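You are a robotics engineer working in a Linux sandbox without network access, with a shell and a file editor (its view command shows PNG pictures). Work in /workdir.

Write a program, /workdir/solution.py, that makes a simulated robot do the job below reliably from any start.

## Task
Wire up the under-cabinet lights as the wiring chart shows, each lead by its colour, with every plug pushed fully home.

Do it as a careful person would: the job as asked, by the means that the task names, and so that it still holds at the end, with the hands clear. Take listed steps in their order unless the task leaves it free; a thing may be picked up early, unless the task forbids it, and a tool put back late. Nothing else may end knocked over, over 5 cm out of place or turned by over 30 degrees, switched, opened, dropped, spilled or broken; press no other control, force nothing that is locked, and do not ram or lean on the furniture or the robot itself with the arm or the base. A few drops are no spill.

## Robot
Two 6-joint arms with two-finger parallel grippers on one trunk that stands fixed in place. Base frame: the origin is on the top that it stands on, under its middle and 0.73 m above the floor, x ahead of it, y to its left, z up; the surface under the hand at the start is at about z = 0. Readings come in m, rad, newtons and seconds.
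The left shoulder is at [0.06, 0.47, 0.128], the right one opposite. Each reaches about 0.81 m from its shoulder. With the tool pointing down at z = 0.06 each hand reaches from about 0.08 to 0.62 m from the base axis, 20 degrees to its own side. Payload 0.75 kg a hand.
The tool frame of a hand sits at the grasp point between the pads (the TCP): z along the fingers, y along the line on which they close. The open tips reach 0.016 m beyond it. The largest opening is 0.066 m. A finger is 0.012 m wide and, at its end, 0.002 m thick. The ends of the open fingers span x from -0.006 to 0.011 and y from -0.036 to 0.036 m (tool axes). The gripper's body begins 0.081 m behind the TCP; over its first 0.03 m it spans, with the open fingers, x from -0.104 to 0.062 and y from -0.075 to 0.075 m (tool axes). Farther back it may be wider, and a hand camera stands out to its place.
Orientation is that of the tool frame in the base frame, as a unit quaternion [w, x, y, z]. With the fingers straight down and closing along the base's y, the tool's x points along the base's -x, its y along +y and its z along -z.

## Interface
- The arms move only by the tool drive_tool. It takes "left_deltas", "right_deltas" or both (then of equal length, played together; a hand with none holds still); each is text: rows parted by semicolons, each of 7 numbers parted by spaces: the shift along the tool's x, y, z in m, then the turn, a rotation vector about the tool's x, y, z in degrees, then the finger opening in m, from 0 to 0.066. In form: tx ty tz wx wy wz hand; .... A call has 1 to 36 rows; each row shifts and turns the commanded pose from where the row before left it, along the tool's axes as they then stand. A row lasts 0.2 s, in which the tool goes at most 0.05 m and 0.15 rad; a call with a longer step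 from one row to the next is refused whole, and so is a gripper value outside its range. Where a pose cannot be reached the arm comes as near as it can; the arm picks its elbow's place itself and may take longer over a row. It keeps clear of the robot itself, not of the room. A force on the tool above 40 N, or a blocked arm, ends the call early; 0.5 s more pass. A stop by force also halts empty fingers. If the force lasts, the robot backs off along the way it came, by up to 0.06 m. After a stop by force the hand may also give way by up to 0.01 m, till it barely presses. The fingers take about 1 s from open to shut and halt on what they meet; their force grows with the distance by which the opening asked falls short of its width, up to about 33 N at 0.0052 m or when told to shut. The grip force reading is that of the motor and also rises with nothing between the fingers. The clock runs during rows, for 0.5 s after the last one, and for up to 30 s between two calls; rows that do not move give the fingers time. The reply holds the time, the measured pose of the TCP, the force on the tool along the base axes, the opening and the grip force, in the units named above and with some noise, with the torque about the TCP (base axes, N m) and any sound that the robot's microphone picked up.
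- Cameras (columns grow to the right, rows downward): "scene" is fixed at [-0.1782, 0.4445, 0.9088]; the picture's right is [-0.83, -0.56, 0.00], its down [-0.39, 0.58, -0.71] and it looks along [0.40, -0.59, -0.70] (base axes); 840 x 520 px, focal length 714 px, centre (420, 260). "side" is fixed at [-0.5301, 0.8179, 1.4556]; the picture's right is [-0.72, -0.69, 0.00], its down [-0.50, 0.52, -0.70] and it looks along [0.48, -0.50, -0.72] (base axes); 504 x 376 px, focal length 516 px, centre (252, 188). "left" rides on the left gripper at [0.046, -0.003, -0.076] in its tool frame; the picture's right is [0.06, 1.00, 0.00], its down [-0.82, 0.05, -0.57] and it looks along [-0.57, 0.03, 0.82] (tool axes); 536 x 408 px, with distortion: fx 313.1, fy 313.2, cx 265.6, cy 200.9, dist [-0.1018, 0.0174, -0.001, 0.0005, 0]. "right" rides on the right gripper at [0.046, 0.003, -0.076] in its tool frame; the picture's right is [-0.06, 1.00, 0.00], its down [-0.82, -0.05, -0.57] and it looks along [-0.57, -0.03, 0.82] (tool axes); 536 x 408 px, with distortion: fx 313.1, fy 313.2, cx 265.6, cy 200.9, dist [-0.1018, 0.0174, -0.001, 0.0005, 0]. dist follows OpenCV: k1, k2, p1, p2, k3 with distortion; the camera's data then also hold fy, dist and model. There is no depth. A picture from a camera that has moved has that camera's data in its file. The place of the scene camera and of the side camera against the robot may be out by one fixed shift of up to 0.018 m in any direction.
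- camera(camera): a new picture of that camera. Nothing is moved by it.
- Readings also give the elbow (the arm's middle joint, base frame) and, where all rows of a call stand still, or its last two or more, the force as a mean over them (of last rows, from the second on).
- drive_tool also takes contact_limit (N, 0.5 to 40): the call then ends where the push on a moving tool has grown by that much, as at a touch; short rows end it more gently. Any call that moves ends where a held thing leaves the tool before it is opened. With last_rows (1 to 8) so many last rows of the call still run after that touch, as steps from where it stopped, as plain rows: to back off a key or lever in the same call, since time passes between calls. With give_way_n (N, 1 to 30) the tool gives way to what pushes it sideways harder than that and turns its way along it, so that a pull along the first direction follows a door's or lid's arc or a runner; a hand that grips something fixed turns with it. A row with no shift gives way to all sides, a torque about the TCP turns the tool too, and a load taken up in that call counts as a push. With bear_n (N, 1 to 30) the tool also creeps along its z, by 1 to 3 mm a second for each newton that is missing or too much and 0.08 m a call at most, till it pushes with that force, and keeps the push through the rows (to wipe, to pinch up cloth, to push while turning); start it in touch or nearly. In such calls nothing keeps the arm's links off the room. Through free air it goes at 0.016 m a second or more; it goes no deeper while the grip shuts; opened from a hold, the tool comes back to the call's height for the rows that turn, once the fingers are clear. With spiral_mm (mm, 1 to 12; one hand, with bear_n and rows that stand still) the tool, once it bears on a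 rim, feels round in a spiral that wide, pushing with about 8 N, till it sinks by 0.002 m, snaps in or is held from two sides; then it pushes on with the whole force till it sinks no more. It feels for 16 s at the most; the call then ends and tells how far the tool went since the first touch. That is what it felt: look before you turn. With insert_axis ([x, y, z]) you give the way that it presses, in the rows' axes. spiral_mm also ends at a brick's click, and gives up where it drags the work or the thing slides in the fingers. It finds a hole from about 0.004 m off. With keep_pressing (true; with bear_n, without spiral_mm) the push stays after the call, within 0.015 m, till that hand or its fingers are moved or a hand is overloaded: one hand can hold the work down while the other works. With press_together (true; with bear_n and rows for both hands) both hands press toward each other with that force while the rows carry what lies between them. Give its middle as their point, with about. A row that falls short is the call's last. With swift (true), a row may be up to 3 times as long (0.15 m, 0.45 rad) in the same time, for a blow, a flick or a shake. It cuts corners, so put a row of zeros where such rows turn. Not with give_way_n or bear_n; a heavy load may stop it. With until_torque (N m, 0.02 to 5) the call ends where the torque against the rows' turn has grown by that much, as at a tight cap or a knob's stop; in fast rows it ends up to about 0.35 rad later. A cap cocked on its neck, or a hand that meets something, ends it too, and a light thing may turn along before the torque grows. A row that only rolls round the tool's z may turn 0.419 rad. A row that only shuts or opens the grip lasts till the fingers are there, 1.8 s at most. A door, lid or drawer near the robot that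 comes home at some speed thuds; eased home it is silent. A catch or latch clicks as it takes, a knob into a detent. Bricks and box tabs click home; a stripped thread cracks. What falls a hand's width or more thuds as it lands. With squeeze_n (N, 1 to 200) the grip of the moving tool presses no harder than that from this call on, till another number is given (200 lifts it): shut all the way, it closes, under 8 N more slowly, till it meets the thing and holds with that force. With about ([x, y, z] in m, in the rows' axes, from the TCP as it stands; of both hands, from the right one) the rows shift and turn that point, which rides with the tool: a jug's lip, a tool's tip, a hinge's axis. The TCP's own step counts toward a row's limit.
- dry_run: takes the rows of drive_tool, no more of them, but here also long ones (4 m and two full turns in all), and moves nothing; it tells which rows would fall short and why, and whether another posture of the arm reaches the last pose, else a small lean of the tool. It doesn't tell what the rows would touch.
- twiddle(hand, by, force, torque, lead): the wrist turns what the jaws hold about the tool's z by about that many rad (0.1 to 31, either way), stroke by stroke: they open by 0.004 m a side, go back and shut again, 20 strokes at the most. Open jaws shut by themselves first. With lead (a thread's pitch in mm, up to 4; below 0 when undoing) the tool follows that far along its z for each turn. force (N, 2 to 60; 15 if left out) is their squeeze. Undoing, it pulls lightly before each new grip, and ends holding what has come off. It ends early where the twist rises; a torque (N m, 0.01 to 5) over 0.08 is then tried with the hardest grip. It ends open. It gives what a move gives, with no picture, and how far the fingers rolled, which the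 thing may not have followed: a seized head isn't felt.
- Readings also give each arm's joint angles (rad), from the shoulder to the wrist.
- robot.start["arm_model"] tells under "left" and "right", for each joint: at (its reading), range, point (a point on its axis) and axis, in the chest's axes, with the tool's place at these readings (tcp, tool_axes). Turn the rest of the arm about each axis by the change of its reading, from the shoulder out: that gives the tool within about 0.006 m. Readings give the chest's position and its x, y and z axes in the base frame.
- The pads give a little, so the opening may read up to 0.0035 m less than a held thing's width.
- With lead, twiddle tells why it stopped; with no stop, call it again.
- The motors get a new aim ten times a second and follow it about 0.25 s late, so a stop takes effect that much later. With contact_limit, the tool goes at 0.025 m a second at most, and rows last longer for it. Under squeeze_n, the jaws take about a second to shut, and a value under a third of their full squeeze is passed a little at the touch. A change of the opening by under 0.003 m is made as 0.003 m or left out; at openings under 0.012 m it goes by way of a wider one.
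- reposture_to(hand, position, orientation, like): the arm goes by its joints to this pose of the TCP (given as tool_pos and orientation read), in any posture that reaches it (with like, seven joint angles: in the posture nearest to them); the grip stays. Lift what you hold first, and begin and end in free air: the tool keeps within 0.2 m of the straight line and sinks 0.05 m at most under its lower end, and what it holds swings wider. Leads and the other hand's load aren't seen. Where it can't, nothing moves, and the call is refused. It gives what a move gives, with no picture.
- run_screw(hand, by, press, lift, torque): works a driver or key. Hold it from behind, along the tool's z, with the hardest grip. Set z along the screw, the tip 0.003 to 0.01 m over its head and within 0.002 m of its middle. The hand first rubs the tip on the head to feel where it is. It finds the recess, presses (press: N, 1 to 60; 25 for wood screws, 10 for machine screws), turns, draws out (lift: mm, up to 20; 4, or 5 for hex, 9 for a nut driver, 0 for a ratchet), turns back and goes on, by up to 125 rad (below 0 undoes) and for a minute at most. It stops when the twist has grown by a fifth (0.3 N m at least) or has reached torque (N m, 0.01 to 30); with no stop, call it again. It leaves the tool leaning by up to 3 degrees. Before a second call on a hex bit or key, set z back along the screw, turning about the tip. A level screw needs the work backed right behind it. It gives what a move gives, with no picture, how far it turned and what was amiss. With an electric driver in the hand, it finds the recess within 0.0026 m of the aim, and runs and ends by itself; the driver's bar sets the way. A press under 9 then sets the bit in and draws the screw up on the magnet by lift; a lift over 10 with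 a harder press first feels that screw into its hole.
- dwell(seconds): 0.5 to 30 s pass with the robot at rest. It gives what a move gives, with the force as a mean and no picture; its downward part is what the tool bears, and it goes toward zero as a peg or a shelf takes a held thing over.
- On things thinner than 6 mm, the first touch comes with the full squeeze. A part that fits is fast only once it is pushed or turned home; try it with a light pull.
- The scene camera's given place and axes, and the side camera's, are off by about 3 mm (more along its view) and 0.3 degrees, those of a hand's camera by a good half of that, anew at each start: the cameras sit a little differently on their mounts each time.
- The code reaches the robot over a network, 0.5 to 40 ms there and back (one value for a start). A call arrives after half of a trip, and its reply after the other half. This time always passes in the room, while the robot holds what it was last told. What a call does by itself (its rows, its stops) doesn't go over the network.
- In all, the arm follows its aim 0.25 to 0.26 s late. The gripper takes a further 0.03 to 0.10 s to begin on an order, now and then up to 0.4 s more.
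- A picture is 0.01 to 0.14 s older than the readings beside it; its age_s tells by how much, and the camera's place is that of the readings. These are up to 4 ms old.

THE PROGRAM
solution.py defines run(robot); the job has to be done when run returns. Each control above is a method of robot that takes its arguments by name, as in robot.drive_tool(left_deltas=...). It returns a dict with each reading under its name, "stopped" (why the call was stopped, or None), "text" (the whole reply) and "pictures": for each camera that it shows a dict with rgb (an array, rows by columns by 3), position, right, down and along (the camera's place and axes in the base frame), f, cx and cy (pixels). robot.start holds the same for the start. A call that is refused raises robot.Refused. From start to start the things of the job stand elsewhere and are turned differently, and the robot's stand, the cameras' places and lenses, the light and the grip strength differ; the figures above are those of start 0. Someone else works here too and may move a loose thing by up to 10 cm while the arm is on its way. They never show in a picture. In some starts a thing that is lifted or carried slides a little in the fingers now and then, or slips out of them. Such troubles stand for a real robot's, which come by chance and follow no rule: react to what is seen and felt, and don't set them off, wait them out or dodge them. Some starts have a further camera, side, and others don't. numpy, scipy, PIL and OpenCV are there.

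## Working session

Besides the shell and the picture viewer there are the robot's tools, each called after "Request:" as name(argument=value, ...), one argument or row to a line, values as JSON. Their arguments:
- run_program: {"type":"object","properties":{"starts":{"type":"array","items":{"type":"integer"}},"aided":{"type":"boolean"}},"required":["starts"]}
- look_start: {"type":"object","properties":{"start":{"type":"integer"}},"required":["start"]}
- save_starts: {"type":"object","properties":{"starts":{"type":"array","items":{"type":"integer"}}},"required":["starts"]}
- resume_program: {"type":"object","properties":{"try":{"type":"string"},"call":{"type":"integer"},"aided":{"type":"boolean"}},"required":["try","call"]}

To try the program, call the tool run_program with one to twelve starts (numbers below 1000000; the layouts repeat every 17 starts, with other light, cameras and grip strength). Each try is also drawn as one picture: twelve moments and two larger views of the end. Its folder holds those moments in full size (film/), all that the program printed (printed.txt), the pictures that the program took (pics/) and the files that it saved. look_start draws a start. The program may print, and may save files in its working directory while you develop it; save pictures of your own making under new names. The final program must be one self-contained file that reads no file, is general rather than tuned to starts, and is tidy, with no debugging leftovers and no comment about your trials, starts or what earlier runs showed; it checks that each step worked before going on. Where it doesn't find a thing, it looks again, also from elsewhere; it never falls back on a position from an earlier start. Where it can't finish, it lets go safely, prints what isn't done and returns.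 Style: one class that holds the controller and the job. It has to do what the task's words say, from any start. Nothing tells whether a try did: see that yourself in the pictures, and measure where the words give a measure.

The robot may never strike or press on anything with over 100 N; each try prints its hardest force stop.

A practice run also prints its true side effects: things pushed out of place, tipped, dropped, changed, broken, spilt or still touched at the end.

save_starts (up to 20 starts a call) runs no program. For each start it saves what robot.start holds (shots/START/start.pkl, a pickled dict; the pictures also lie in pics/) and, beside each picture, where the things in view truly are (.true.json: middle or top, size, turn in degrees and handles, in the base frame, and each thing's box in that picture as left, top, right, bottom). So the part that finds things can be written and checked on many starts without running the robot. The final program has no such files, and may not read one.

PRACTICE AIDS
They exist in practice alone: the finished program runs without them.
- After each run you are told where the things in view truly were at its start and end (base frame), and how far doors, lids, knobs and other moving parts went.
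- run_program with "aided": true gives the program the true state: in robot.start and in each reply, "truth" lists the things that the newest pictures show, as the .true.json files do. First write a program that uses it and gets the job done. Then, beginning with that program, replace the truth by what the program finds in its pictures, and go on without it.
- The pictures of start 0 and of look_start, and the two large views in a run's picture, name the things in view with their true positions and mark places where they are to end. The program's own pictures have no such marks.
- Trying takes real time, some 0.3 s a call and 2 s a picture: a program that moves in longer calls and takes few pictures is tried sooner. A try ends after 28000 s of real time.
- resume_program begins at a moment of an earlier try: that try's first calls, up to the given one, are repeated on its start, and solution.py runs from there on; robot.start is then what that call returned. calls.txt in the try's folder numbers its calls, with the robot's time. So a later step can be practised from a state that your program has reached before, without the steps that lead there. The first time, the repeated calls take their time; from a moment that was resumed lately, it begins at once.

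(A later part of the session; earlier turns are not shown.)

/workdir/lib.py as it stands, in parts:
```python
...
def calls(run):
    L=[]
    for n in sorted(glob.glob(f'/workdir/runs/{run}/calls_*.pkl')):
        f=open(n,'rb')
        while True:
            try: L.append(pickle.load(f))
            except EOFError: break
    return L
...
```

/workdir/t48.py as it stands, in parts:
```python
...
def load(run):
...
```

Request:
run_program(
  starts=[306,339,342,345,348,350,351,355],
  aided=true,
)

```text
start 306: the program ran to its end; ended at 1569 s after 1156 calls; force stops 0; side effects: none; picture: runs/023_start306/film.png
truly, at the start (base frame, m): black lead middle [0.325, -0.023, 0.003]; black plug middle [0.41, -0.026, 0.006], turned -127.0 degrees; black plug middle [0.379, -0.068, 0.006], turned -127.0 degrees; white lead middle [0.236, 0.062, 0.003]; white plug middle [0.317, 0.058, 0.006], turned -112.0 degrees; white plug middle [0.298, 0.01, 0.006], turned -112.0 degrees; red lead middle [0.261, -0.553, 0.002]; red plug middle [0.355, -0.49, 0.006], turned -69.0 degrees; red plug middle [0.373, -0.538, 0.006], turned -69.0 degrees; blue lead middle [0.3, -0.232, 0.002]; blue plug middle [0.4, -0.191, 0.006], turned -74.0 degrees; blue plug middle [0.414, -0.241, 0.006], turned -74.0 degrees; yellow lead middle [0.209, -0.288, 0.002]; yellow plug middle [0.321, -0.278, 0.006], turned -98.0 degrees; yellow plug middle [0.314, -0.33, 0.006], turned -98.0 degrees; hot water header middle [0.409, 0.527, 0.026], turned -90.0 degrees
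truly, at the end (base frame, m): black lead middle [0.37, -0.01, 0.015]; black plug middle [0.441, 0.045, 0.026], turned -90.0 degrees; black plug middle [0.441, -0.03, 0.026], turned -90.0 degrees; white lead middle [0.365, -0.103, 0.017]; white plug middle [0.441, -0.07, 0.026], turned -90.0 degrees; white plug middle [0.441, -0.132, 0.026], turned -90.0 degrees; red lead middle [0.351, -0.294, 0.01]; red plug middle [0.441, -0.173, 0.026], turned -89.0 degrees; red plug middle [0.441, -0.417, 0.026], turned -91.0 degrees; blue lead middle [0.335, -0.258, 0.013]; blue plug middle [0.441, -0.212, 0.026], turned -90.0 degrees; blue plug middle [0.441, -0.325, 0.026], turned -90.0 degrees; yellow lead middle [0.362, -0.38, 0.018]; yellow plug middle [0.441, -0.509, 0.026], turned 156.0 degrees; yellow plug middle [0.441, -0.252, 0.026], turned -90.0 degrees; blue handled valve middle [0.389, 0.298, 0.03], turned -86.0 degrees
Trouble: the lead has slipped out of the fingers
Trouble: the red plug is not under the hand
Trouble: the held thing has left the tool
Trouble: the fingers have missed the cable
Trouble: the lead has slipped out of the fingers

start 339: the program ran to its end; ended at 1612 s after 1172 calls; force stops 0; side effects: none; picture: runs/023_start339/film.png
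truly, at the start (base frame, m): black lead middle [0.236, -0.141, 0.003]; black plug middle [0.313, -0.117, 0.006], turned -91.0 degrees; black plug middle [0.312, -0.169, 0.006], turned -91.0 degrees; white lead middle [0.254, 0.018, 0.003]; white plug middle [0.333, 0.038, 0.006], turned -94.0 degrees; white plug middle [0.329, -0.014, 0.006], turned -94.0 degrees; red lead middle [0.322, -0.436, 0.002]; red plug middle [0.432, -0.411, 0.006], turned -90.0 degrees; red plug middle [0.432, -0.463, 0.006], turned -90.0 degrees; blue lead middle [0.306, -0.132, 0.006]; blue plug middle [0.415, -0.16, 0.006], turned -123.0 degrees; blue plug middle [0.386, -0.203, 0.006], turned -123.0 degrees; yellow lead middle [0.266, -0.273, 0.002]; yellow plug middle [0.377, -0.259, 0.006], turned -96.0 degrees; yellow plug middle [0.372, -0.311, 0.006], turned -96.0 degrees; copper hammer arrester middle [0.465, 0.349, 0.05], turned -90.0 degrees
truly, at the end (base frame, m): black lead middle [0.367, 0.06, 0.016]; black plug middle [0.441, 0.095, 0.026], turned -90.0 degrees; black plug middle [0.441, 0.02, 0.026], turned -90.0 degrees; white lead middle [0.365, -0.051, 0.018]; white plug middle [0.441, -0.02, 0.026], turned -90.0 degrees; white plug middle [0.441, -0.082, 0.027], turned -90.0 degrees; red lead middle [0.352, -0.244, 0.01]; red plug middle [0.441, -0.122, 0.026], turned -89.0 degrees; red plug middle [0.441, -0.367, 0.026], turned -91.0 degrees; blue lead middle [0.391, -0.178, 0.023]; blue plug middle [0.441, -0.275, 0.026], turned -91.0 degrees; blue plug middle [0.441, -0.162, 0.026], turned 69.0 degrees; yellow lead middle [0.355, -0.33, 0.012]; yellow plug middle [0.441, -0.202, 0.026], turned -89.0 degrees; yellow plug middle [0.441, -0.459, 0.026],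 turned -91.0 degrees; blue handled valve middle [0.314, 0.35, 0.03], turned -102.0 degrees
Trouble: the held thing has left the tool
Trouble: the held thing has left the tool
Trouble: the held thing has left the tool
Trouble: the yellow plug is not under the hand

start 342: the program ran to its end; ended at 1071 s after 799 calls; force stops 0; side effects: none; picture: runs/023_start342/film.png
truly, at the start (base frame, m): black lead middle [0.307, -0.127, 0.003]; black plug middle [0.381, -0.095, 0.006], turned -85.0 degrees; black plug middle [0.385, -0.147, 0.006], turned -85.0 degrees; white lead middle [0.19, 0.023, 0.003]; white plug middle [0.271, 0.032, 0.006], turned -102.0 degrees; white plug middle [0.26, -0.019, 0.006], turned -102.0 degrees; red lead middle [0.271, -0.542, 0.002]; red plug middle [0.367, -0.482, 0.006], turned -72.0 degrees; red plug middle [0.384, -0.531, 0.006], turned -72.0 degrees; blue lead middle [0.257, -0.19, 0.002]; blue plug middle [0.365, -0.221, 0.006], turned -120.0 degrees; blue plug middle [0.339, -0.266, 0.006], turned -120.0 degrees; yellow lead middle [0.317, -0.249, 0.003]; yellow plug middle [0.43, -0.25, 0.006], turned -104.0 degrees; yellow plug middle [0.417, -0.3, 0.006], turned -104.0 degrees; hot water header middle [0.409, 0.527, 0.026], turned -90.0 degrees
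truly, at the end (base frame, m): black lead middle [0.366, 0.008, 0.016]; black plug middle [0.441, 0.045, 0.026], turned -90.0 degrees; black plug middle [0.441, -0.03, 0.026], turned -90.0 degrees; white lead middle [0.366, -0.104, 0.014]; white plug middle [0.441, -0.07, 0.026], turned -90.0 degrees; white plug middle [0.441, -0.132, 0.026], turned -90.0 degrees; red lead middle [0.352, -0.294, 0.011]; red plug middle [0.441, -0.172, 0.026], turned -89.0 degrees; red plug middle [0.441, -0.417, 0.026], turned -90.0 degrees; blue lead middle [0.335, -0.275, 0.012]; blue plug middle [0.441, -0.212, 0.026], turned -90.0 degrees; blue plug middle [0.441, -0.325, 0.026], turned -90.0 degrees; yellow lead middle [0.355, -0.38, 0.012]; yellow plug middle [0.441, -0.252, 0.026], turned -90.0 degrees; yellow plug middle [0.441, -0.509, 0.026], turned -91.0 degrees; blue handled valve middle [0.314, 0.3, 0.03], turned -102.0 degrees
Trouble: the lead has slipped out of the fingers
Trouble: the yellow plug is not under the hand
Trouble: the held thing has left the tool
Trouble: the lead has slipped out of the fingers

start 345: the program ran to its end; ended at 5345 s after 3399 calls; force stops 0; side effects: none; picture: runs/023_start345/film.png
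truly, at the start (base frame, m): black lead middle [0.274, -0.059, 0.003]; black plug middle [0.349, -0.088, 0.006], turned -130.0 degrees; black plug middle [0.316, -0.128, 0.006], turned -130.0 degrees; white lead middle [0.303, 0.092, 0.003]; white plug middle [0.381, 0.115, 0.006], turned -92.0 degrees; white plug middle [0.379, 0.063, 0.006], turned -92.0 degrees; red lead middle [0.278, -0.453, 0.002]; red plug middle [0.386, -0.42, 0.006], turned -86.0 degrees; red plug middle [0.389, -0.472, 0.006], turned -86.0 degrees; blue lead middle [0.269, -0.163, 0.002]; blue plug middle [0.379, -0.186, 0.006], turned -115.0 degrees; blue plug middle [0.357, -0.233, 0.006], turned -115.0 degrees; yellow lead middle [0.301, -0.321, 0.002]; yellow plug middle [0.406, -0.279, 0.006], turned -81.0 degrees; yellow plug middle [0.413, -0.33, 0.006], turned -81.0 degrees; hot water header middle [0.409, 0.527, 0.026], turned -90.0 degrees
truly, at the end (base frame, m): black lead middle [0.366, 0.008, 0.015]; black plug middle [0.441, 0.045, 0.026], turned -90.0 degrees; black plug middle [0.441, -0.03, 0.026], turned -90.0 degrees; white lead middle [0.366, -0.102, 0.016]; white plug middle [0.441, -0.07, 0.026], turned -90.0 degrees; white plug middle [0.441, -0.132, 0.026], turned -90.0 degrees; red lead middle [0.352, -0.295, 0.011]; red plug middle [0.441, -0.172, 0.026], turned -89.0 degrees; red plug middle [0.441, -0.417, 0.026], turned -91.0 degrees; blue lead middle [0.354, -0.381, 0.032]; blue plug middle [0.439, -0.326, 0.027], turned -89.0 degrees; blue plug middle [0.418, -0.336, 0.017], turned -98.0 degrees; yellow lead middle [0.356, -0.381, 0.015]; yellow plug middle [0.441, -0.509, 0.026], turned 89.0 degrees; yellow plug middle [0.441, -0.252, 0.026], turned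 90.0 degrees; blue handled valve middle [0.314, 0.3, 0.03], turned -102.0 degrees
 it was
Trouble: the blue plug is no longer where it was
Trouble: the blue plug is no longer where it was
Trouble: the blue plug is no longer where it was
Trouble: the blue plug is no longer where it was
Trouble: the blue plug is no longer where it was
Trouble: the blue plug is no longer where it was
Trouble: the blue plug is no longer where it was
Trouble: the blue plug is no longer where it was
Trouble: the blue plug is no longer where it was
Trouble: the blue plug is not under the hand
Trouble: the blue plug is no longer where it was
Trouble: the blue plug is no longer where it was
Trouble: the blue plug is not under the hand
Trouble: the blue plug is no longer where it was
Trouble: the blue plug is no longer where it was
Trouble: the blue plug is no longer where it was
Trouble: the blue plug is no longer where it was
Trouble: the blue plug is no longer where it was
Trouble: the blue plug is no longer where it was
Trouble: the blue plug is no longer where it was
Trouble: the blue plug is no longer where it was
Trouble: the blue plug is no longer where it was
Trouble: the blue plug is no longer where it was
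Trouble: the blue plug is no longer where it was
Trouble: the blue plug is no longer where it was
Trouble: the blue plug is no longer where it was
Trouble: the blue plug is no longer where it was
Trouble: the blue plug is not under the hand
Trouble: the blue plug is no longer where it was
Trouble: the blue plug is no longer where it was
Trouble: the blue plug is no longer where it was
Trouble: the blue plug is no longer where it was
Trouble: the blue plug is no longer where it was
Trouble: the blue plug is no longer where it was
Trouble: the blue plug is no longer where it was
Trouble: the blue plug is no longer where it was
Trouble: the blue plug is no longer where it was
Trouble: the blue plug is no longer where it was
Trouble: the blue plug is no longer where it was
Trouble: the blue plug is not under the hand
Trouble: the blue plug is no longer where it was
Trouble: the blue plug is no longer where it was
Trouble: the blue plug is no longer where it was
Trouble: the blue plug is no longer where it was
Trouble: the blue plug is no longer where it was
Trouble: the blue plug is no longer where it was
Trouble: the blue plug is no longer where it was
Trouble: the blue plug is no longer where it was
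Trouble: the blue plug is no longer where it was
Trouble: the blue plug is no longer where it was
Not done: the blue lead is not plugged into 'splitter B'.

start 348: the program ran to its end; ended at 1329 s after 1015 calls; force stops 0; side effects: none; picture: runs/023_start348/film.png
truly, at the start (base frame, m): black lead middle [0.292, -0.007, 0.003]; black plug middle [0.37, -0.03, 0.006], turned -125.0 degrees; black plug middle [0.34, -0.072, 0.006], turned -125.0 degrees; white lead middle [0.344, 0.089, 0.003]; white plug middle [0.425, 0.09, 0.006], turned -108.0 degrees; white plug middle [0.409, 0.04, 0.006], turned -108.0 degrees; red lead middle [0.304, -0.429, 0.002]; red plug middle [0.407, -0.476, 0.006], turned -128.0 degrees; red plug middle [0.376, -0.517, 0.006], turned -128.0 degrees; blue lead middle [0.276, -0.163, 0.002]; blue plug middle [0.388, -0.152, 0.006], turned -98.0 degrees; blue plug middle [0.381, -0.203, 0.006], turned -98.0 degrees; yellow lead middle [0.314, -0.245, 0.002]; yellow plug middle [0.426, -0.25, 0.006], turned -106.0 degrees; yellow plug middle [0.412, -0.3, 0.006], turned -106.0 degrees; hot water header middle [0.409, 0.527, 0.026], turned -90.0 degrees
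truly, at the end (base frame, m): black lead middle [0.366, 0.008, 0.016]; black plug middle [0.441, 0.045, 0.026], turned -90.0 degrees; black plug middle [0.441, -0.03, 0.026], turned -90.0 degrees; white lead middle [0.365, -0.101, 0.018]; white plug middle [0.441, -0.07, 0.026], turned -90.0 degrees; white plug middle [0.441, -0.132, 0.026], turned -90.0 degrees; red lead middle [0.353, -0.294, 0.011]; red plug middle [0.441, -0.172, 0.026], turned -90.0 degrees; red plug middle [0.441, -0.417, 0.026], turned -91.0 degrees; blue lead middle [0.334, -0.271, 0.012]; blue plug middle [0.441, -0.212, 0.026], turned -90.0 degrees; blue plug middle [0.441, -0.325, 0.026], turned -90.0 degrees; yellow lead middle [0.357, -0.381, 0.013]; yellow plug middle [0.441, -0.252, 0.026], turned -89.0 degrees; yellow plug middle [0.441, -0.509, 0.026], turned -91.0 degrees; blue handled valve middle [0.314, 0.3, 0.03], turned -102.0 degrees
Trouble: the lead has slipped out of the fingers
Trouble: the yellow plug is not under the hand
Trouble: the held thing has left the tool
Trouble: the lead has slipped out of the fingers

start 350: the program ran to its end; ended at 1121 s after 857 calls; force stops 0; side effects: none; picture: runs/023_start350/film.png
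truly, at the start (base frame, m): black lead middle [0.24, -0.087, 0.003]; black plug middle [0.319, -0.105, 0.006], turned -122.0 degrees; black plug middle [0.292, -0.149, 0.006], turned -122.0 degrees; white lead middle [0.259, 0.029, 0.003]; white plug middle [0.34, 0.025, 0.006], turned -111.0 degrees; white plug middle [0.321, -0.024, 0.006], turned -111.0 degrees; red lead middle [0.297, -0.57, 0.002]; red plug middle [0.377, -0.491, 0.006], turned -59.0 degrees; red plug middle [0.404, -0.535, 0.006], turned -59.0 degrees; blue lead middle [0.328, -0.156, 0.002]; blue plug middle [0.402, -0.065, 0.006], turned -78.0 degrees; blue plug middle [0.413, -0.116, 0.006], turned -78.0 degrees; yellow lead middle [0.189, -0.324, 0.002]; yellow plug middle [0.297, -0.294, 0.006], turned -88.0 degrees; yellow plug middle [0.299, -0.346, 0.006], turned -88.0 degrees; hot water header middle [0.409, 0.527, 0.026], turned -90.0 degrees
truly, at the end (base frame, m): black lead middle [0.366, 0.007, 0.017]; black plug middle [0.441, 0.045, 0.026], turned -90.0 degrees; black plug middle [0.441, -0.03, 0.026], turned -90.0 degrees; white lead middle [0.365, -0.101, 0.017]; white plug middle [0.441, -0.07, 0.026], turned -91.0 degrees; white plug middle [0.441, -0.132, 0.026], turned -90.0 degrees; red lead middle [0.352, -0.294, 0.011]; red plug middle [0.441, -0.172, 0.026], turned -89.0 degrees; red plug middle [0.441, -0.417, 0.026], turned -90.0 degrees; blue lead middle [0.342, -0.296, 0.013]; blue plug middle [0.441, -0.212, 0.026], turned -90.0 degrees; blue plug middle [0.441, -0.325, 0.026], turned -90.0 degrees; yellow lead middle [0.355, -0.381, 0.013]; yellow plug middle [0.441, -0.252, 0.026], turned -89.0 degrees; yellow plug middle [0.441, -0.509, 0.026],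 turned -91.0 degrees; blue handled valve middle [0.314, 0.3, 0.03], turned -102.0 degrees
Trouble: the yellow plug is not under the hand
Trouble: the lead has slipped out of the fingers
Trouble: the lead has slipped out of the fingers

start 351: the program ran to its end; ended at 1070 s after 820 calls; force stops 0; side effects: none; picture: runs/023_start351/film.png
truly, at the start (base frame, m): black lead middle [0.336, -0.102, 0.003]; black plug middle [0.388, -0.04, 0.006], turned -58.0 degrees; black plug middle [0.415, -0.084, 0.006], turned -58.0 degrees; white lead middle [0.19, 0.055, 0.003]; white plug middle [0.271, 0.046, 0.006], turned -115.0 degrees; white plug middle [0.249, -0.001, 0.006], turned -114.0 degrees; red lead middle [0.308, -0.397, 0.002]; red plug middle [0.416, -0.43, 0.006], turned -120.0 degrees; red plug middle [0.39, -0.475, 0.006], turned -120.0 degrees; blue lead middle [0.274, -0.195, 0.002]; blue plug middle [0.385, -0.209, 0.006], turned -111.0 degrees; blue plug middle [0.367, -0.258, 0.006], turned -111.0 degrees; yellow lead middle [0.288, -0.303, 0.002]; yellow plug middle [0.4, -0.313, 0.006], turned -109.0 degrees; yellow plug middle [0.383, -0.363, 0.006], turned -108.0 degrees; hot water header middle [0.409, 0.527, 0.026], turned -90.0 degrees
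truly, at the end (base frame, m): black lead middle [0.366, 0.008, 0.016]; black plug middle [0.441, 0.045, 0.026], turned -91.0 degrees; black plug middle [0.441, -0.03, 0.026], turned -90.0 degrees; white lead middle [0.367, -0.106, 0.013]; white plug middle [0.441, -0.07, 0.026], turned -90.0 degrees; white plug middle [0.441, -0.132, 0.026], turned -90.0 degrees; red lead middle [0.352, -0.294, 0.011]; red plug middle [0.441, -0.172, 0.026], turned -89.0 degrees; red plug middle [0.441, -0.417, 0.026], turned -91.0 degrees; blue lead middle [0.336, -0.272, 0.012]; blue plug middle [0.441, -0.212, 0.026], turned -90.0 degrees; blue plug middle [0.441, -0.325, 0.026], turned -90.0 degrees; yellow lead middle [0.356, -0.38, 0.013]; yellow plug middle [0.441, -0.252, 0.026], turned -90.0 degrees; yellow plug middle [0.441, -0.509, 0.026], turned -90.0 degrees; blue handled valve middle [0.314, 0.3, 0.03], turned -102.0 degrees
Trouble: the held thing has left the tool
Trouble: the held thing has left the tool
Trouble: the lead has slipped out of the fingers
Trouble: the white plug is not under the hand

start 355: the program ran to its end; ended at 1572 s after 1159 calls; force stops 0; side effects: none; picture: runs/023_start355/film.png
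truly, at the start (base frame, m): black lead middle [0.318, -0.082, 0.003]; black plug middle [0.399, -0.08, 0.006], turned -108.0 degrees; black plug middle [0.384, -0.13, 0.006], turned -107.0 degrees; white lead middle [0.214, -0.01, 0.003]; white plug middle [0.281, 0.035, 0.006], turned -75.0 degrees; white plug middle [0.294, -0.015, 0.006], turned -75.0 degrees; red lead middle [0.321, -0.416, 0.003]; red plug middle [0.429, -0.441, 0.006], turned -119.0 degrees; red plug middle [0.408, -0.491, 0.006], turned -115.0 degrees; blue lead middle [0.325, -0.135, 0.003]; blue plug middle [0.428, -0.179, 0.006], turned -127.0 degrees; blue plug middle [0.397, -0.221, 0.006], turned -127.0 degrees; yellow lead middle [0.268, -0.399, 0.005]; yellow plug middle [0.353, -0.323, 0.006], turned -60.0 degrees; yellow plug middle [0.376, -0.373, 0.006], turned -63.0 degrees; hot water header middle [0.409, 0.527, 0.026], turned -90.0 degrees
truly, at the end (base frame, m): black lead middle [0.366, 0.008, 0.016]; black plug middle [0.441, 0.045, 0.026], turned -90.0 degrees; black plug middle [0.441, -0.03, 0.026], turned -90.0 degrees; white lead middle [0.365, -0.101, 0.017]; white plug middle [0.441, -0.07, 0.026], turned -90.0 degrees; white plug middle [0.441, -0.132, 0.026], turned -90.0 degrees; red lead middle [0.352, -0.294, 0.012]; red plug middle [0.441, -0.172, 0.026], turned -90.0 degrees; red plug middle [0.441, -0.417, 0.026], turned -90.0 degrees; blue lead middle [0.334, -0.269, 0.013]; blue plug middle [0.441, -0.212, 0.026], turned -90.0 degrees; blue plug middle [0.441, -0.325, 0.026], turned -90.0 degrees; yellow lead middle [0.356, -0.378, 0.012]; yellow plug middle [0.441, -0.252, 0.026], turned -89.0 degrees; yellow plug middle [0.441, -0.509, 0.026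], turned -90.0 degrees; blue handled valve middle [0.314, 0.3, 0.03], turned -102.0 degrees
Trouble: the red plug has turned in the fingers
Trouble: the held thing has left the tool
Trouble: the lead has slipped out of the fingers
Trouble: the blue plug is not under the hand
```

```bash
cd /workdir; grep -nE "CHOOSE|PLAN|DRAW|TROUBLE|FAULT|SNAG|HIDDEN|END" runs/023_start345/log.txt | cut -c1-170 | head -75; ls runs/023_start345/film
```

```text
1:FAULTS {'drop': {2, 6}, 'loosen': {8, 9, 3}, 'cable': {0}, 'move': {1}}
20:17 CHOOSE red (-68,-188,3) splitter A
23:20 DRAW yellow (-48,-47,9) cable 243 ideal 191 [-225.8 -91.3 16.0] -> [-377.0 -36.3 16.0] right tilt 0 [3.7 0.0 10.0] cost 0.0 crowd 0.0
46:44 FAULT drop [-60.1 -73.2 245.3]
47:46 TROUBLE in follow the held thing has left the tool
61:61 CHOOSE red (-67,-188,3) splitter A
64:63 DRAW yellow (-54,-85,108) cable 243 ideal 191 TROUBLE impossible
67:66 DRAW yellow (-60,-116,105) cable 243 ideal 191 [-33.0 -262.5 15.8] -> [-411.7 -34.2 15.8] right tilt -14 [5.8 2.7 9.8] cost 1.1 crowd 0.0
124:124 CHOOSE red (-68,-188,3) splitter A
127:127 DRAW blue (-75,46,-24) cable 243 ideal 191 [-254.5 101.3 16.0] -> [-396.6 76.6 16.0] right tilt 0 [-3.4 1.6 10.0] cost 0.6 crowd 0.0
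223:226 CHOOSE red (-69,-188,3) splitter A
226:228 PLAN red (-69,-188,3) right tilt 15 [-1.6 0.0 12.7] cost 0.4 crowd 0.0 0/0 0/0 0/0 0/0 0/0
230:230 PLAN red (-68,-188,4) right tilt 15 [-1.6 0.0 12.7] cost 0.4 crowd 0.0 0/0 0/0 0/0 0/0 0/0
289:285 CHOOSE red (-71,-204,-66) range light
292:287 PLAN red (-72,-204,-69) right tilt 20 [-2.8 0.0 12.9] cost 0.2 crowd 0.0 0/0 0/0 0/0 0/0 0/0
296:289 PLAN red (-72,-204,-68) right tilt 20 [-2.8 0.0 12.9] cost 0.2 crowd 0.0 0/0 0/0 0/0 0/0 0/0
358:347 CHOOSE yellow (-195,-60,12) pantry light
363:357 DRAW yellow (-269,14,30) cable 243 ideal 191 [-394.2 -69.6 16.0] -> [-404.9 -44.1 16.0] right tilt 0 [3.7 0.0 10.0] cost 0.1 crowd 0.1
432:427 CHOOSE yellow (-255,-57,-6) splitter C
435:429 PLAN yellow (-254,-56,-6) right tilt 25 [-4.0 0.0 13.1] cost 0.1 crowd 0.1 0/0 0/1 0/0 0/1 0/0
436:429 FAULT move yellow
443:436 DRAW yellow (-254,-56,-6) cable 243 ideal 191 [-413.6 -67.1 16.0] -> [-354.4 -50.9 16.0] right tilt 0 [3.7 0.0 10.0] cost 0.0 crowd 0.0
488:483 TROUBLE in measure_lying the yellow plug is not under the hand
496:489 CHOOSE yellow (-201,-79,-21) splitter C
499:491 PLAN yellow (-201,-79,-21) right tilt 25 [-4.0 0.0 13.1] cost 0.0 crowd 0.0 0/0 0/0 0/0 0/0 0/0
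503:493 PLAN yellow (-200,-79,-22) right tilt 25 [-4.0 0.0 13.1] cost 0.0 crowd 0.0 0/0 0/0 0/0 0/0 0/0
513:503 FAULT drop [-159.1 -71.0 67.4]
514:505 TROUBLE in follow the held thing has left the tool
530:522 CHOOSE yellow (-158,-90,-21) splitter C
533:524 PLAN yellow (-158,-90,-21) right tilt 25 [-11.7 0.0 16.6] cost 1.1 crowd 0.9 25/0 20/0 25/0 9/0 25/0
538:529 DRAW yellow (-158,-90,-21) cable 243 ideal 191 [-325.7 -33.8 16.0] -> [-375.9 -37.6 16.0] right tilt 0 [3.7 0.0 10.0] cost 0.0 crowd 0.0
585:577 CHOOSE yellow (-227,-146,-24) pantry light
588:579 PLAN yellow (-226,-147,-27) right tilt 10 [-0.4 0.0 12.2] cost 0.6 crowd 0.0 0/0 0/0 0/0 0/0 0/0
592:581 PLAN yellow (-226,-147,-26) right tilt 15 [1.4 0.0 12.7] cost 0.5 crowd 0.0 0/0 0/0 0/0 0/0 0/0
601:590 FAULT loosen [-190.2 -144.0 66.1]
643:630 CHOOSE yellow (-171,-86,6) splitter C
646:632 PLAN yellow (-171,-86,6) right tilt 25 [-4.0 0.0 13.1] cost 0.2 crowd 0.0 0/0 0/0 0/0 0/0 0/0
650:634 PLAN yellow (-171,-86,4) right tilt 25 [-4.0 0.0 13.1] cost 0.1 crowd 0.0 0/0 0/0 0/0 0/0 0/0
695:675 CHOOSE blue (-241,105,-9) sink light
698:677 PLAN blue (-237,105,-3) right tilt 25 [-11.7 0.0 16.6] cost 2.0 crowd 1.8 50/28 38/15 60/41 28/3 68/53
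705:684 DRAW blue (-211,124,15) cable 243 ideal 191 [-397.3 87.5 17.7] -> [-377.0 20.7 17.7] right tilt 15 [0.7 0.0 11.7] cost 0.6 crowd 0.1
754:734 CHOOSE blue (-195,23,-3) sink light
757:736 PLAN blue (-209,39,18) right tilt 25 [-11.7 0.0 16.6] cost 7.1 crowd 6.9 74/65 66/52 78/77 57/38 78/78
761:738 PLAN blue (-203,41,19) right tilt 25 [-11.7 0.0 16.6] cost 7.1 crowd 6.9 74/65 66/52 78/77 57/38 78/78
821:792 CHOOSE blue (-87,-59,114) splitter B
824:794 PLAN blue (-90,-56,114) right tilt 25 [0.3 0.0 16.6] cost 2.5 crowd 2.3 36/27 38/29 27/20 38/31 14/10
827:797 DRAW blue (-90,-56,114) cable 111 ideal 60 [-84.8 -112.0 16.0] -> [-245.3 20.0 16.0] right tilt 0 [3.7 0.0 10.0] cost 0.2 crowd 0.2
854:827 TROUBLE in pinch_cable the fingers have missed the cable
862:833 CHOOSE blue (-87,-71,135) splitter B
865:835 PLAN blue (-90,-72,123) right tilt 25 [-1.0 0.0 13.1] cost 3.1 crowd 3.0 25/2 25/1 23/2 25/0 23/2
869:837 PLAN blue (-90,-71,118) right tilt 25 [-1.0 0.0 13.1] cost 3.1 crowd 3.0 25/2 25/1 23/2 25/0 23/2
879:846 FAULT drop [-103.5 -72.9 65.6]
881:848 TROUBLE in haul the lead has slipped out of the fingers
890:857 CHOOSE blue (-86,-72,117) splitter B
893:859 PLAN blue (-92,-75,108) right tilt 25 [2.0 0.0 13.1] cost 2.9 crowd 2.6 25/1 26/1 25/1 25/1 21/1
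896:862 DRAW blue (-92,-75,108) cable 111 ideal 60 [-76.8 -127.7 16.0] -> [-237.3 20.0 16.0] right tilt 0 [3.7 0.0 10.0] cost 0.8 crowd 0.8
924:893 TROUBLE in pinch_cable the fingers have missed the cable
932:899 CHOOSE blue (-46,-91,81) splitter B
935:901 PLAN blue (-52,-91,60) right tilt 25 [-10.0 0.0 13.1] cost 3.2 crowd 3.0 23/0 23/0 22/0 23/1 18/0
938:903 TROUBLE in measure_lying the blue plug is not under the hand
946:909 CHOOSE black (-105,144,-39) supply out
949:912 DRAW white (-73,348,0) cable 179 ideal 129 [-195.4 331.8 17.7] -> [-223.0 340.7 17.7] right tilt 15 [0.7 0.0 11.7] cost 0.5 crowd 0.0
994:958 CHOOSE black (-105,144,-39) supply out
997:960 PLAN black (-105,143,-39) left tilt 25 [-4.0 0.0 13.1] cost 1.2 crowd 0.0 0/0 0/0 0/0 0/0 0/0
1009:970 PLAN black (-104,143,-40) left tilt 25 [-4.0 0.0 13.1] cost 0.8 crowd 0.0 0/0 0/0 0/0 0/0 0/0
1056:1013 CHOOSE black (-126,141,-81) dimmer in
1059:1015 PLAN black (-125,140,-78) right tilt 25 [-4.0 0.0 13.1] cost 0.9 crowd 0.0 0/0 0/0 0/0 0/0 0/0
1063:1017 PLAN black (-124,140,-78) right tilt 25 [-4.0 0.0 13.1] cost 0.9 crowd 0.0 0/0 0/0 0/0 0/0 0/0
1072:1026 FAULT loosen [-130.0 155.4 67.3]
1115:1067 CHOOSE white (-101,325,12) splitter in
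1118:1070 DRAW white (-109,382,9) cable 179 ideal 129 [-225.4 341.6 17.7] -> [-223.0 340.7 17.7] right tilt 15 [0.7 0.0 11.7] cost 0.5 crowd 0.0
1159:1112 CHOOSE white (-99,325,15) splitter in
1162:1115 DRAW white (-111,381,9) cable 179 ideal 129 [-224.9 337.6 17.7] -> [-223.0 340.7 17.7] right tilt 15 [0.7 0.0 11.7] cost 0.5 crowd 0.0
1204:1158 CHOOSE white (-99,325,15) splitter in
1207:1160 PLAN white (-99,325,15) right tilt 25 [-4.0 0.0 13.1] cost 0.3 crowd 0.0 0/0 0/1 0/0 0/1 0/0
00_0s.png
01_125s.png
02_286s.png
03_708s.png
04_976s.png
05_1404s.png
06_1981s.png
07_2439s.png
08_3002s.png
09_3891s.png
10_4783s.png
11_5345s.png
```

View /workdir/runs/023_start345/film.png

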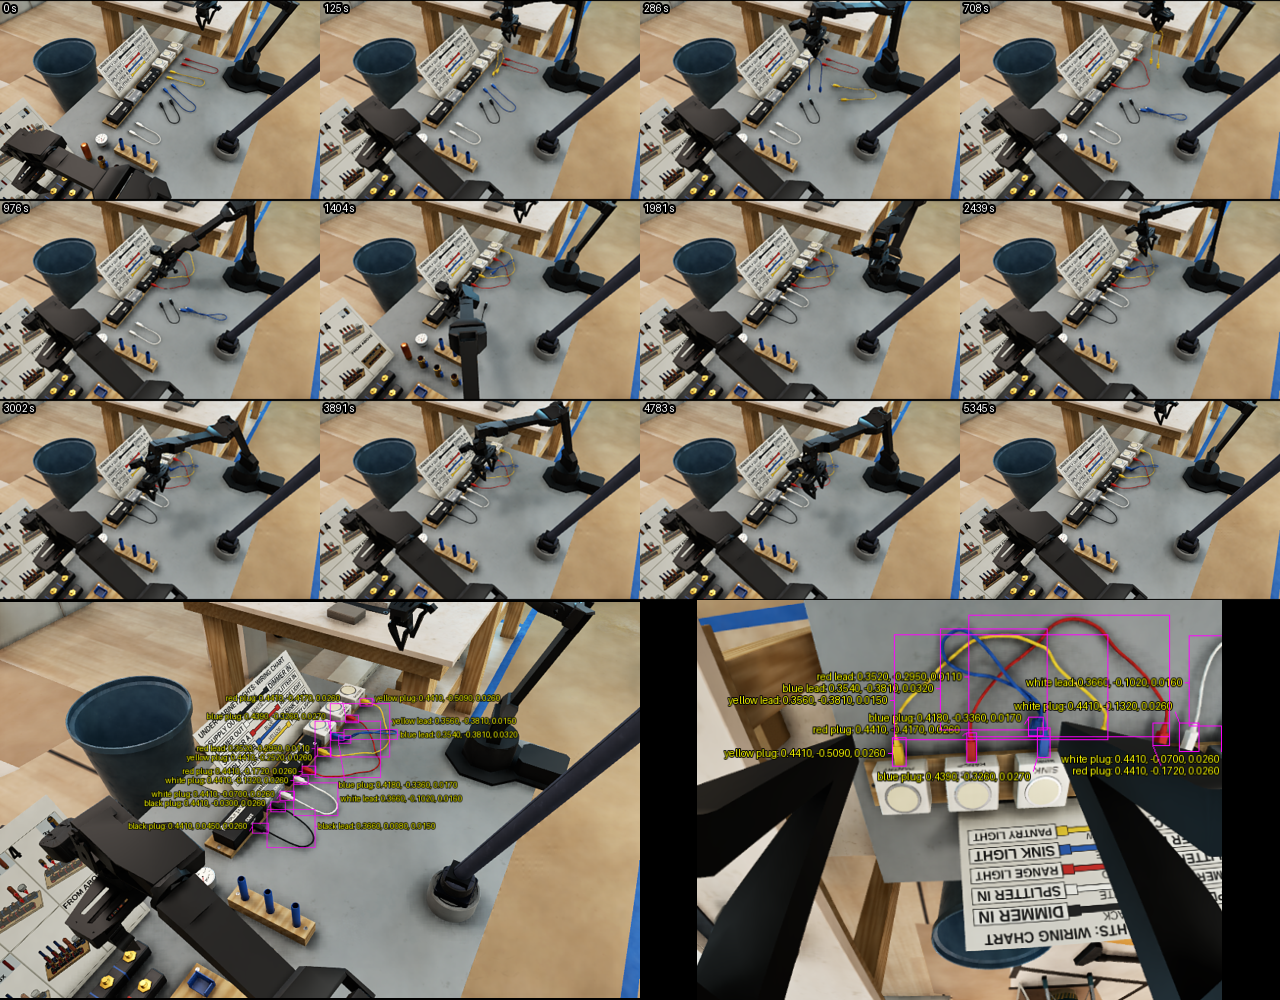

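```bash
cd /workdir && ls runs/023_start345 | grep map | head -30 | tr '\n' ' '; python3 - <<'E'
import cv2,numpy as np,glob
fs=[f for f in sorted(glob.glob('runs/023_start345/map_*_s.png'))]
sel=[f for f in fs if int(f.split('_')[-2]) in (124,223,358,432,585,695,754,821,862)]
ims=[]
for f in sel:
    im=cv2.imread(f)[:490,250:800].copy(); cv2.putText(im,f[-10:-6],(5,480),0,.6,(0,255,255),1); ims.append(cv2.resize(im,None,fx=.8,fy=.8,interpolation=cv2.INTER_AREA))
while len(ims)%3: ims.append(0*ims[0])
cv2.imwrite('v/s.png',np.vstack([np.hstack(ims[i:i+3]) for i in range(0,len(ims),3)]))
E
awk '$1>=127 && $1<=192' runs/023_start345/log.txt | cut -c1-150 | head -70
```

```text
map_0017_s.png map_0020_d.png map_0061_s.png map_0063_d.png map_0066_d.png map_0124_s.png map_0127_d.png map_0226_s.png map_0285_s.png map_0347_s.png map_0357_d.png map_0427_s.png map_0436_d.png map_0489_s.png map_0522_s.png map_0529_d.png map_0577_s.png map_0630_s.png map_0675_s.png map_0684_d.png map_0734_s.png map_0792_s.png map_0797_d.png map_0833_s.png map_0857_s.png map_0862_d.png map_0899_s.png map_0909_s.png map_0912_d.png map_0958_s.png 127 DRAW blue (-75,46,-24) cable 243 ideal 191 [-254.5 101.3 16.0] -> [-396.6 76.6 16.0] right tilt 0 [-3.4 1.6 10.0] cost 0.6 crowd 0.0
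128   move r to [-254.5 101.3 56.0] err [-0.1 -0.1 -0.5] F [1.4 1.3 3.5] gap 0.0300 sag [1.9 -13.0 -5.6 0.1 -2.2 8.5]
129   move r to [-254.5 101.3 35.0] err [-1.0 -0.8 -1.0] F [ 0.5 -1.1  1.5] gap 0.0300 sag [1.4 -12.5 -8.7 -1.1 0.2 5.2]
130   move r to [-254.5 101.3 29.5] err [0.2 0.2 0.5] F [0.  1.5 2.9] gap 0.0300 sag [1.0 -11.7 -8.7 0.4 0.6 6.2]
131   move r to [-254.5 101.3 28.0] err [-0.8 0.5 -0.4] F [0.  0.5 2.8] gap 0.0300 sag [1.0 -11.7 -8.7 0.4 0.6 6.2]
132   move r to [-254.5 101.3 26.5] err [-0.7 0.4 0.1] F [0.4 0.7 3.1] gap 0.0300 sag [1.0 -11.7 -8.7 0.4 0.6 6.2]
133   move r to [-254.5 101.3 25.0] err [1.1 -0.8 -1.3] F [-0.9 -1.7  2.2] gap 0.0300 sag [1.0 -11.7 -8.7 0.4 0.6 6.2]
134   move r to [-254.5 101.3 23.5] err [1.1 0.0 -0.3] F [0.9 3.1 2.9] gap 0.0300 sag [1.0 -11.7 -8.7 0.4 0.6 6.2]
135   move r to [-254.5 101.3 22.0] err [1.3 0.1 0.2] F [1.1 1.5 3.8] gap 0.0300 sag [1.0 -11.7 -8.7 0.4 0.6 6.2]
136   move r to [-254.5 101.3 20.5] err [1.3 0.3 -0.0] F [-0.5  0.4  3.2] gap 0.0300 sag [1.0 -11.7 -8.7 0.4 0.6 6.2]
137   move r to [-254.5 101.3 19.0] err [1.0 0.1 -0.1] F [-0.4  1.3  2.4] gap 0.0300 sag [1.0 -11.7 -8.7 0.4 0.6 6.2]
138   move r to [-254.5 101.3 17.5] err [1.0 0.2 0.1] F [0.2 0.3 2.7] gap 0.0300 sag [1.0 -11.7 -8.7 0.4 0.6 6.2]
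139   move r to [-254.5 101.3 16.0] err [0.8 -0.2 0.5] F [0.5 1.5 7.1] gap 0.0300 sag [1.0 -11.7 -8.7 0.4 0.6 6.2]
140   move r to [-254.5 101.3 14.5] err [0.8 -0.1 2.0] F [ 0.  -0.9 13.5] gap 0.0304 sag [1.0 -11.7 -8.7 0.4 0.6 6.2]
142   haul [-254.3 100.8 46.7] lag [4.8 -20.9 -17.0 -0.8 4.5 2.4] F [ 0.3  1.4 -5.8] gap 0.0019
143   haul [-234.1 92.1 71.9] lag [-3.6 -21.7 -13.2 2.4 2.7 2.5] F [-0.5 -0.2 -4.9] gap 0.0019
144   haul [-212.4 80.6 96.1] lag [0.2 -18.8 -19.2 2.8 3.7 0.7] F [ 0.   0.3 -5.2] gap 0.0019
145   haul [-191.9 71.9 120.0] lag [1.1 -21.9 -14.6 1.2 1.3 0.5] F [-0.1  0.3 -5.7] gap 0.0019
146   haul [-171.2 62.6 145.0] lag [-2.1 -23.2 -14.2 -0.5 0.6 2.2] F [-0.3  0.3 -4.8] gap 0.0019
147   haul [-150.2 52.8 170.0] lag [-2.5 -25.5 -13.0 4.1 -0.2 -0.8] F [ 1.   1.7 -4.8] gap 0.0019
148   haul [-128.3 42.8 193.3] lag [0.5 -4.6 -10.9 -4.2 -1.3 3.5] F [-6.2 -5.4 -2.4] gap 0.0019
149   haul [-106.8 31.6 219.4] lag [1.9 -4.2 -12.3 -1.4 -2.5 2.1] F [-6.1 -5.6 -3.4] gap 0.0019
150   haul [-86.9 23.5 244.3] lag [-1.1 -6.3 -10.7 -0.8 -0.1 2.3] F [-5.4 -4.4 -3.9] gap 0.0019
151   haul [-88.7 25.2 245.9] lag [5.8 -29.3 -11.3 1.3 -2.1 8.9] F [ 1.   0.8 -5. ] gap 0.0019
152   haul [-88.7 25.3 247.1] lag [2.9 -27.5 -8.4 1.4 -1.9 5.6] F [ 1.9  1.2 -2.9] gap 0.0019
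153   haul [-90.4 27.7 245.9] lag [6.7 -26.5 2.5 -0.5 -4.9 6.2] F [6.9 6.  0.8] gap 0.0019
154   haul [-91.2 28.2 244.4] lag [5.9 -7.2 -5.9 -2.0 -4.3 8.8] F [-6.  -5.3 -5. ] gap 0.0019
155   haul [-93.5 30.8 246.0] lag [4.2 -27.0 1.4 -0.1 -2.8 10.9] F [7.6 7.4 3.8] gap 0.0019
156   haul [-93.7 30.2 244.7] lag [5.9 -6.1 -9.1 -2.4 -3.8 9.2] F [-5.1 -4.8 -3.5] gap 0.0019
157   haul [-95.7 33.9 247.2] lag [3.2 -29.6 -6.8 3.6 -5.8 6.9] F [ 3.1  1.6 -1.4] gap 0.0019
158   haul [-98.0 33.5 247.1] lag [6.7 -27.8 5.6 -1.2 -4.5 12.8] F [6.1 5.7 2.1] gap 0.0019
159   haul [-97.7 35.9 243.4] lag [4.7 -5.6 -0.8 -2.8 -2.0 7.0] F [-2.6 -2.3 -1.4] gap 0.0019
160   haul [-100.2 37.1 246.8] lag [5.0 -31.0 -10.2 3.3 -1.1 5.2] F [ 1.2  2.  -4.3] gap 0.0019
161   haul [-101.5 39.4 247.8] lag [4.7 -29.1 3.3 -1.6 -7.7 8.9] F [8.  6.6 2.4] gap 0.0019
162   haul [-101.6 39.5 245.8] lag [4.0 -27.2 -3.5 -0.7 1.4 4.8] F [5.2 5.4 0.6] gap 0.0019
163   haul [-104.0 41.4 246.0] lag [2.4 -8.0 -7.9 7.0 -4.3 8.2] F [-5.5 -5.6 -5.6] gap 0.0019
164   haul [-105.6 43.5 247.8] lag [5.9 -29.1 2.2 -1.5 -4.3 9.2] F [7.7 7.5 2.9] gap 0.0019
165   haul [-106.4 43.1 244.9] lag [2.4 -6.8 -1.4 -0.3 -2.8 8.9] F [ 0.8 -0.6 -0.4] gap 0.0019
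166   haul [-107.6 46.8 249.5] lag [3.0 -30.6 -7.3 0.9 -5.5 7.0] F [ 0.3  1.4 -4.3] gap 0.0019
167   haul [-109.3 46.5 246.4] lag [2.8 -8.3 3.1 -1.2 -3.3 4.8] F [-0.1 -2.6 -0.2] gap 0.0019
168   haul [-110.8 48.5 248.2] lag [6.6 -30.3 -9.1 -1.1 -7.9 11.4] F [ 1.3  1.4 -3.6] gap 0.0019
169   haul [-111.7 49.3 249.2] lag [4.1 -3.3 -7.4 -3.0 -0.0 8.3] F [-1.1 -1.4  1.6] gap 0.0019
170   haul [-113.4 50.9 246.8] lag [4.1 -6.5 -6.8 3.4 -4.0 7.6] F [-4.2 -4.8 -2.9] gap 0.0019
171   haul [-115.3 53.5 249.1] lag [3.8 -29.3 -6.6 2.4 -7.0 9.0] F [ 4.2  5.5 -0.5] gap 0.0019
172   haul [-116.9 54.5 247.4] lag [0.0 -6.7 -6.2 2.5 0.1 1.7] F [-3.3 -5.1 -3.2] gap 0.0019
173   haul [-117.9 55.1 248.4] lag [3.3 -30.4 5.6 -0.2 -7.9 3.8] F [8.1 7.3 3.9] gap 0.0019
174   haul [-118.9 55.8 248.4] lag [0.9 -29.6 3.8 -1.2 -6.3 6.8] F [6.7 7.6 3.8] gap 0.0019
175   haul [-121.3 57.5 247.4] lag [2.0 -7.5 -7.9 4.2 -3.5 1.2] F [-5.4 -7.2 -4.2] gap 0.0019
176   haul [-122.4 58.9 247.3] lag [2.1 -7.8 -10.4 2.6 -3.4 2.6] F [-1.7 -2.8 -1.9] gap 0.0019
177   haul [-123.0 60.7 251.9] lag [5.4 -28.3 -5.3 -1.9 -7.1 7.9] F [ 3.3  3.  -0.4] gap 0.0019
178   haul [-124.3 60.2 246.2] lag [5.2 -6.7 0.9 -2.4 -0.1 7.4] F [-1.  -2.2 -0.1] gap 0.0019
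179   haul [-127.5 61.9 249.5] lag [4.6 -27.5 -15.6 0.8 0.2 11.0] F [ 1.7  1.5 -3.2] gap 0.0019
180   haul [-128.3 64.7 248.7] lag [0.1 -3.5 -14.1 1.1 -0.8 4.0] F [-5.3 -7.4 -5.2] gap 0.0019
181   haul [-130.3 65.7 250.4] lag [0.2 -27.3 -12.6 0.1 -0.0 4.7] F [ 2.   2.6 -3.4] gap 0.0019
182   haul [-129.3 66.0 248.5] lag [3.3 -4.5 -11.5 -0.1 1.2 10.3] F [-4.8 -7.  -4.2] gap 0.0019
183   haul [-133.6 68.4 251.8] lag [2.5 -27.2 -10.4 1.3 -0.7 9.1] F [ 2.6  2.6 -1.6] gap 0.0019
184   haul [-133.8 68.2 247.1] lag [2.1 -6.0 -1.6 -0.9 -3.6 5.5] F [-1.2 -1.3  0.2] gap 0.0019
185   haul [-135.5 70.6 250.5] lag [4.8 -29.5 -13.6 0.8 -7.6 7.8] F [ 1.2  2.  -4. ] gap 0.0019
186   haul [-136.3 71.6 251.5] lag [5.8 -26.4 2.1 -4.2 -5.3 10.1] F [6.2 7.1 3. ] gap 0.0019
187   haul [-138.5 73.0 247.8] lag [2.3 -7.5 -0.1 -1.3 1.7 5.0] F [1.4 1.  1.7] gap 0.0019
188   haul [-141.3 74.1 252.4] lag [3.1 -26.8 -11.9 1.3 -1.2 6.0] F [ 1.5  0.6 -2.3] gap 0.0019
189   haul [-140.6 75.4 249.2] lag [3.2 -5.6 0.9 -1.0 -4.4 8.7] F [-0.2  0.7  3.1] gap 0.0019
190   haul [-144.3 75.9 251.0] lag [3.8 -26.1 -15.0 2.8 2.1 3.9] F [ 2.3  1.7 -3.3] gap 0.0019
191   haul [-144.4 77.0 249.7] lag [3.3 -2.7 -15.9 -1.0 1.1 7.3] F [-5.2 -7.4 -3.9] gap 0.0019
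192   haul [-146.3 80.3 253.3] lag [1.9 -27.1 -8.5 2.9 -4.8 3.9] F [ 0.4 -0.4 -5.4] gap 0.0019
```

View /workdir/v/s.png

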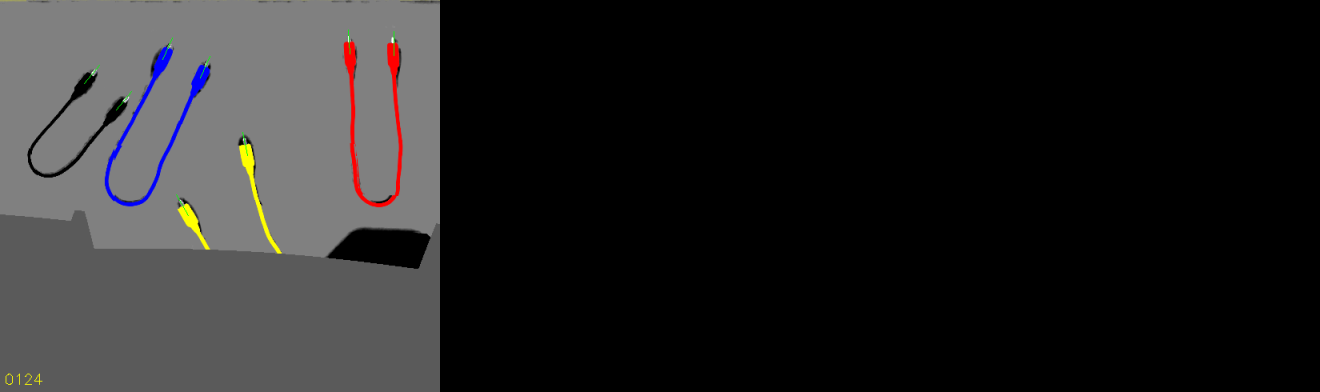

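```bash
cd /workdir && cat lib.py | head -30; python3 - <<'E'
from lib import *
import numpy as np,glob,pickle
L=calls('023_start345')
for i in (141,150,160,170,180,190,200,205,210,215):
    r=L[i][2] if len(L[i])>2 else None
    print(i,L[i][0],np.round(r['right_joint angles'],2))
st=pickle.load(open(sorted(glob.glob('shots/*/start.pkl'))[0],'rb'))
print(st['arm_model']['right']['range'])
E
for f in runs/01[0-9]_*/log.txt runs/02*/log.txt; do awk -v f=$f '/ haul /{n++; if(n==1)s=$1; next} {if(n>38)print f, s, n; n=0}' $f; done
```

```text
# dev: loads the program's sources as a module namespace
import pickle,time,sys,glob,os
exec(compile(''.join(open(_f).read() for _f in sorted(glob.glob('/workdir/src/[a-y]_*.py'))),'/workdir/solution.py','exec'))
np.set_printoptions(precision=4,suppress=True,linewidth=170)
def draw(view,res=None,scale=2,label=None,rot=True):
    im=cv2.resize(np.ascontiguousarray(view.rgb[:,:,::-1]).astype(np.uint8),None,fx=scale,fy=scale,interpolation=cv2.INTER_CUBIC)
    for r in ([] if res is None else res if isinstance(res,list) else [res]):
        for row,a in zip(r.rows,r.agree):
            p=tuple(((row[3:5]+.5)*scale-.5).round().astype(int)); cv2.circle(im,p,4 if row[7]>10 else 1,(0,255,0) if a else (0,0,255),1)
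    if rot: im=np.ascontiguousarray(im[::-1,::-1])
    if label is not None: cv2.putText(im,str(label),(5,20),0,.6,(0,255,255),2)
    return im
def sheet(ims,name='v/s.png',cols=3):
    h=max(i.shape[0] for i in ims); w=max(i.shape[1] for i in ims); cols=min(cols,len(ims))
    S=np.zeros(((len(ims)+cols-1)//cols*h,cols*w,3),np.uint8)
    for k,i in enumerate(ims): S[k//cols*h:k//cols*h+i.shape[0],k%cols*w:k%cols*w+i.shape[1]]=i
    cv2.imwrite(name,S)
def calls(run):
    L=[]
    for n in sorted(glob.glob(f'/workdir/runs/{run}/calls_*.pkl')):
        f=open(n,'rb')
        while True:
            try: L.append(pickle.load(f))
            except EOFError: break
    return L
def pic(L,i,scale=1,crop=None):
    c,p=list(L[i][2]['pictures'].items())[0]; im=p['rgb'][:,:,::-1]
    if c in('left','right'): im=im[::-1,::-1]
    if crop: im=im[crop[1]:crop[3],crop[0]:crop[2]]
    im=cv2.resize(np.ascontiguousarray(im),None,fx=scale,fy=scale,interpolation=cv2.INTER_CUBIC if scale>1 else cv2.INTER_AREA)
141 drive_tool [ 1.19  0.26  0.    1.98 -0.05  0.91 -2.36]
150 drive_tool [ 0.72  0.17  0.    1.31 -0.05  1.68 -2.84]
160 drive_tool [ 0.77  0.16  0.    1.3  -0.05  1.69 -1.5 ]
170 drive_tool [ 0.82  0.17  0.    1.3  -0.05  1.69 -0.17]
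180 drive_tool [ 0.87  0.16  0.    1.3  -0.05  1.7   1.16]
190 drive_tool [ 0.91  0.16  0.    1.3  -0.05  1.7   2.49]
200 drive_tool [ 1.59  0.11  0.    2.17 -0.04  0.87 -2.74]
205 drive_tool [0.86 0.03 0.   1.72 0.08 1.53 0.8 ]
runs/020_start1009/log.txt 64 54
runs/020_start1009/log.txt 452 39
runs/021_start318/log.txt 400 64
runs/021_start318/log.txt 594 57
runs/023_start306/log.txt 529 39
runs/023_start345/log.txt 142 52Traceback (most recent call last):
  File "<stdin>", line 6, in <module>
KeyError: 'right_joint angles'
```

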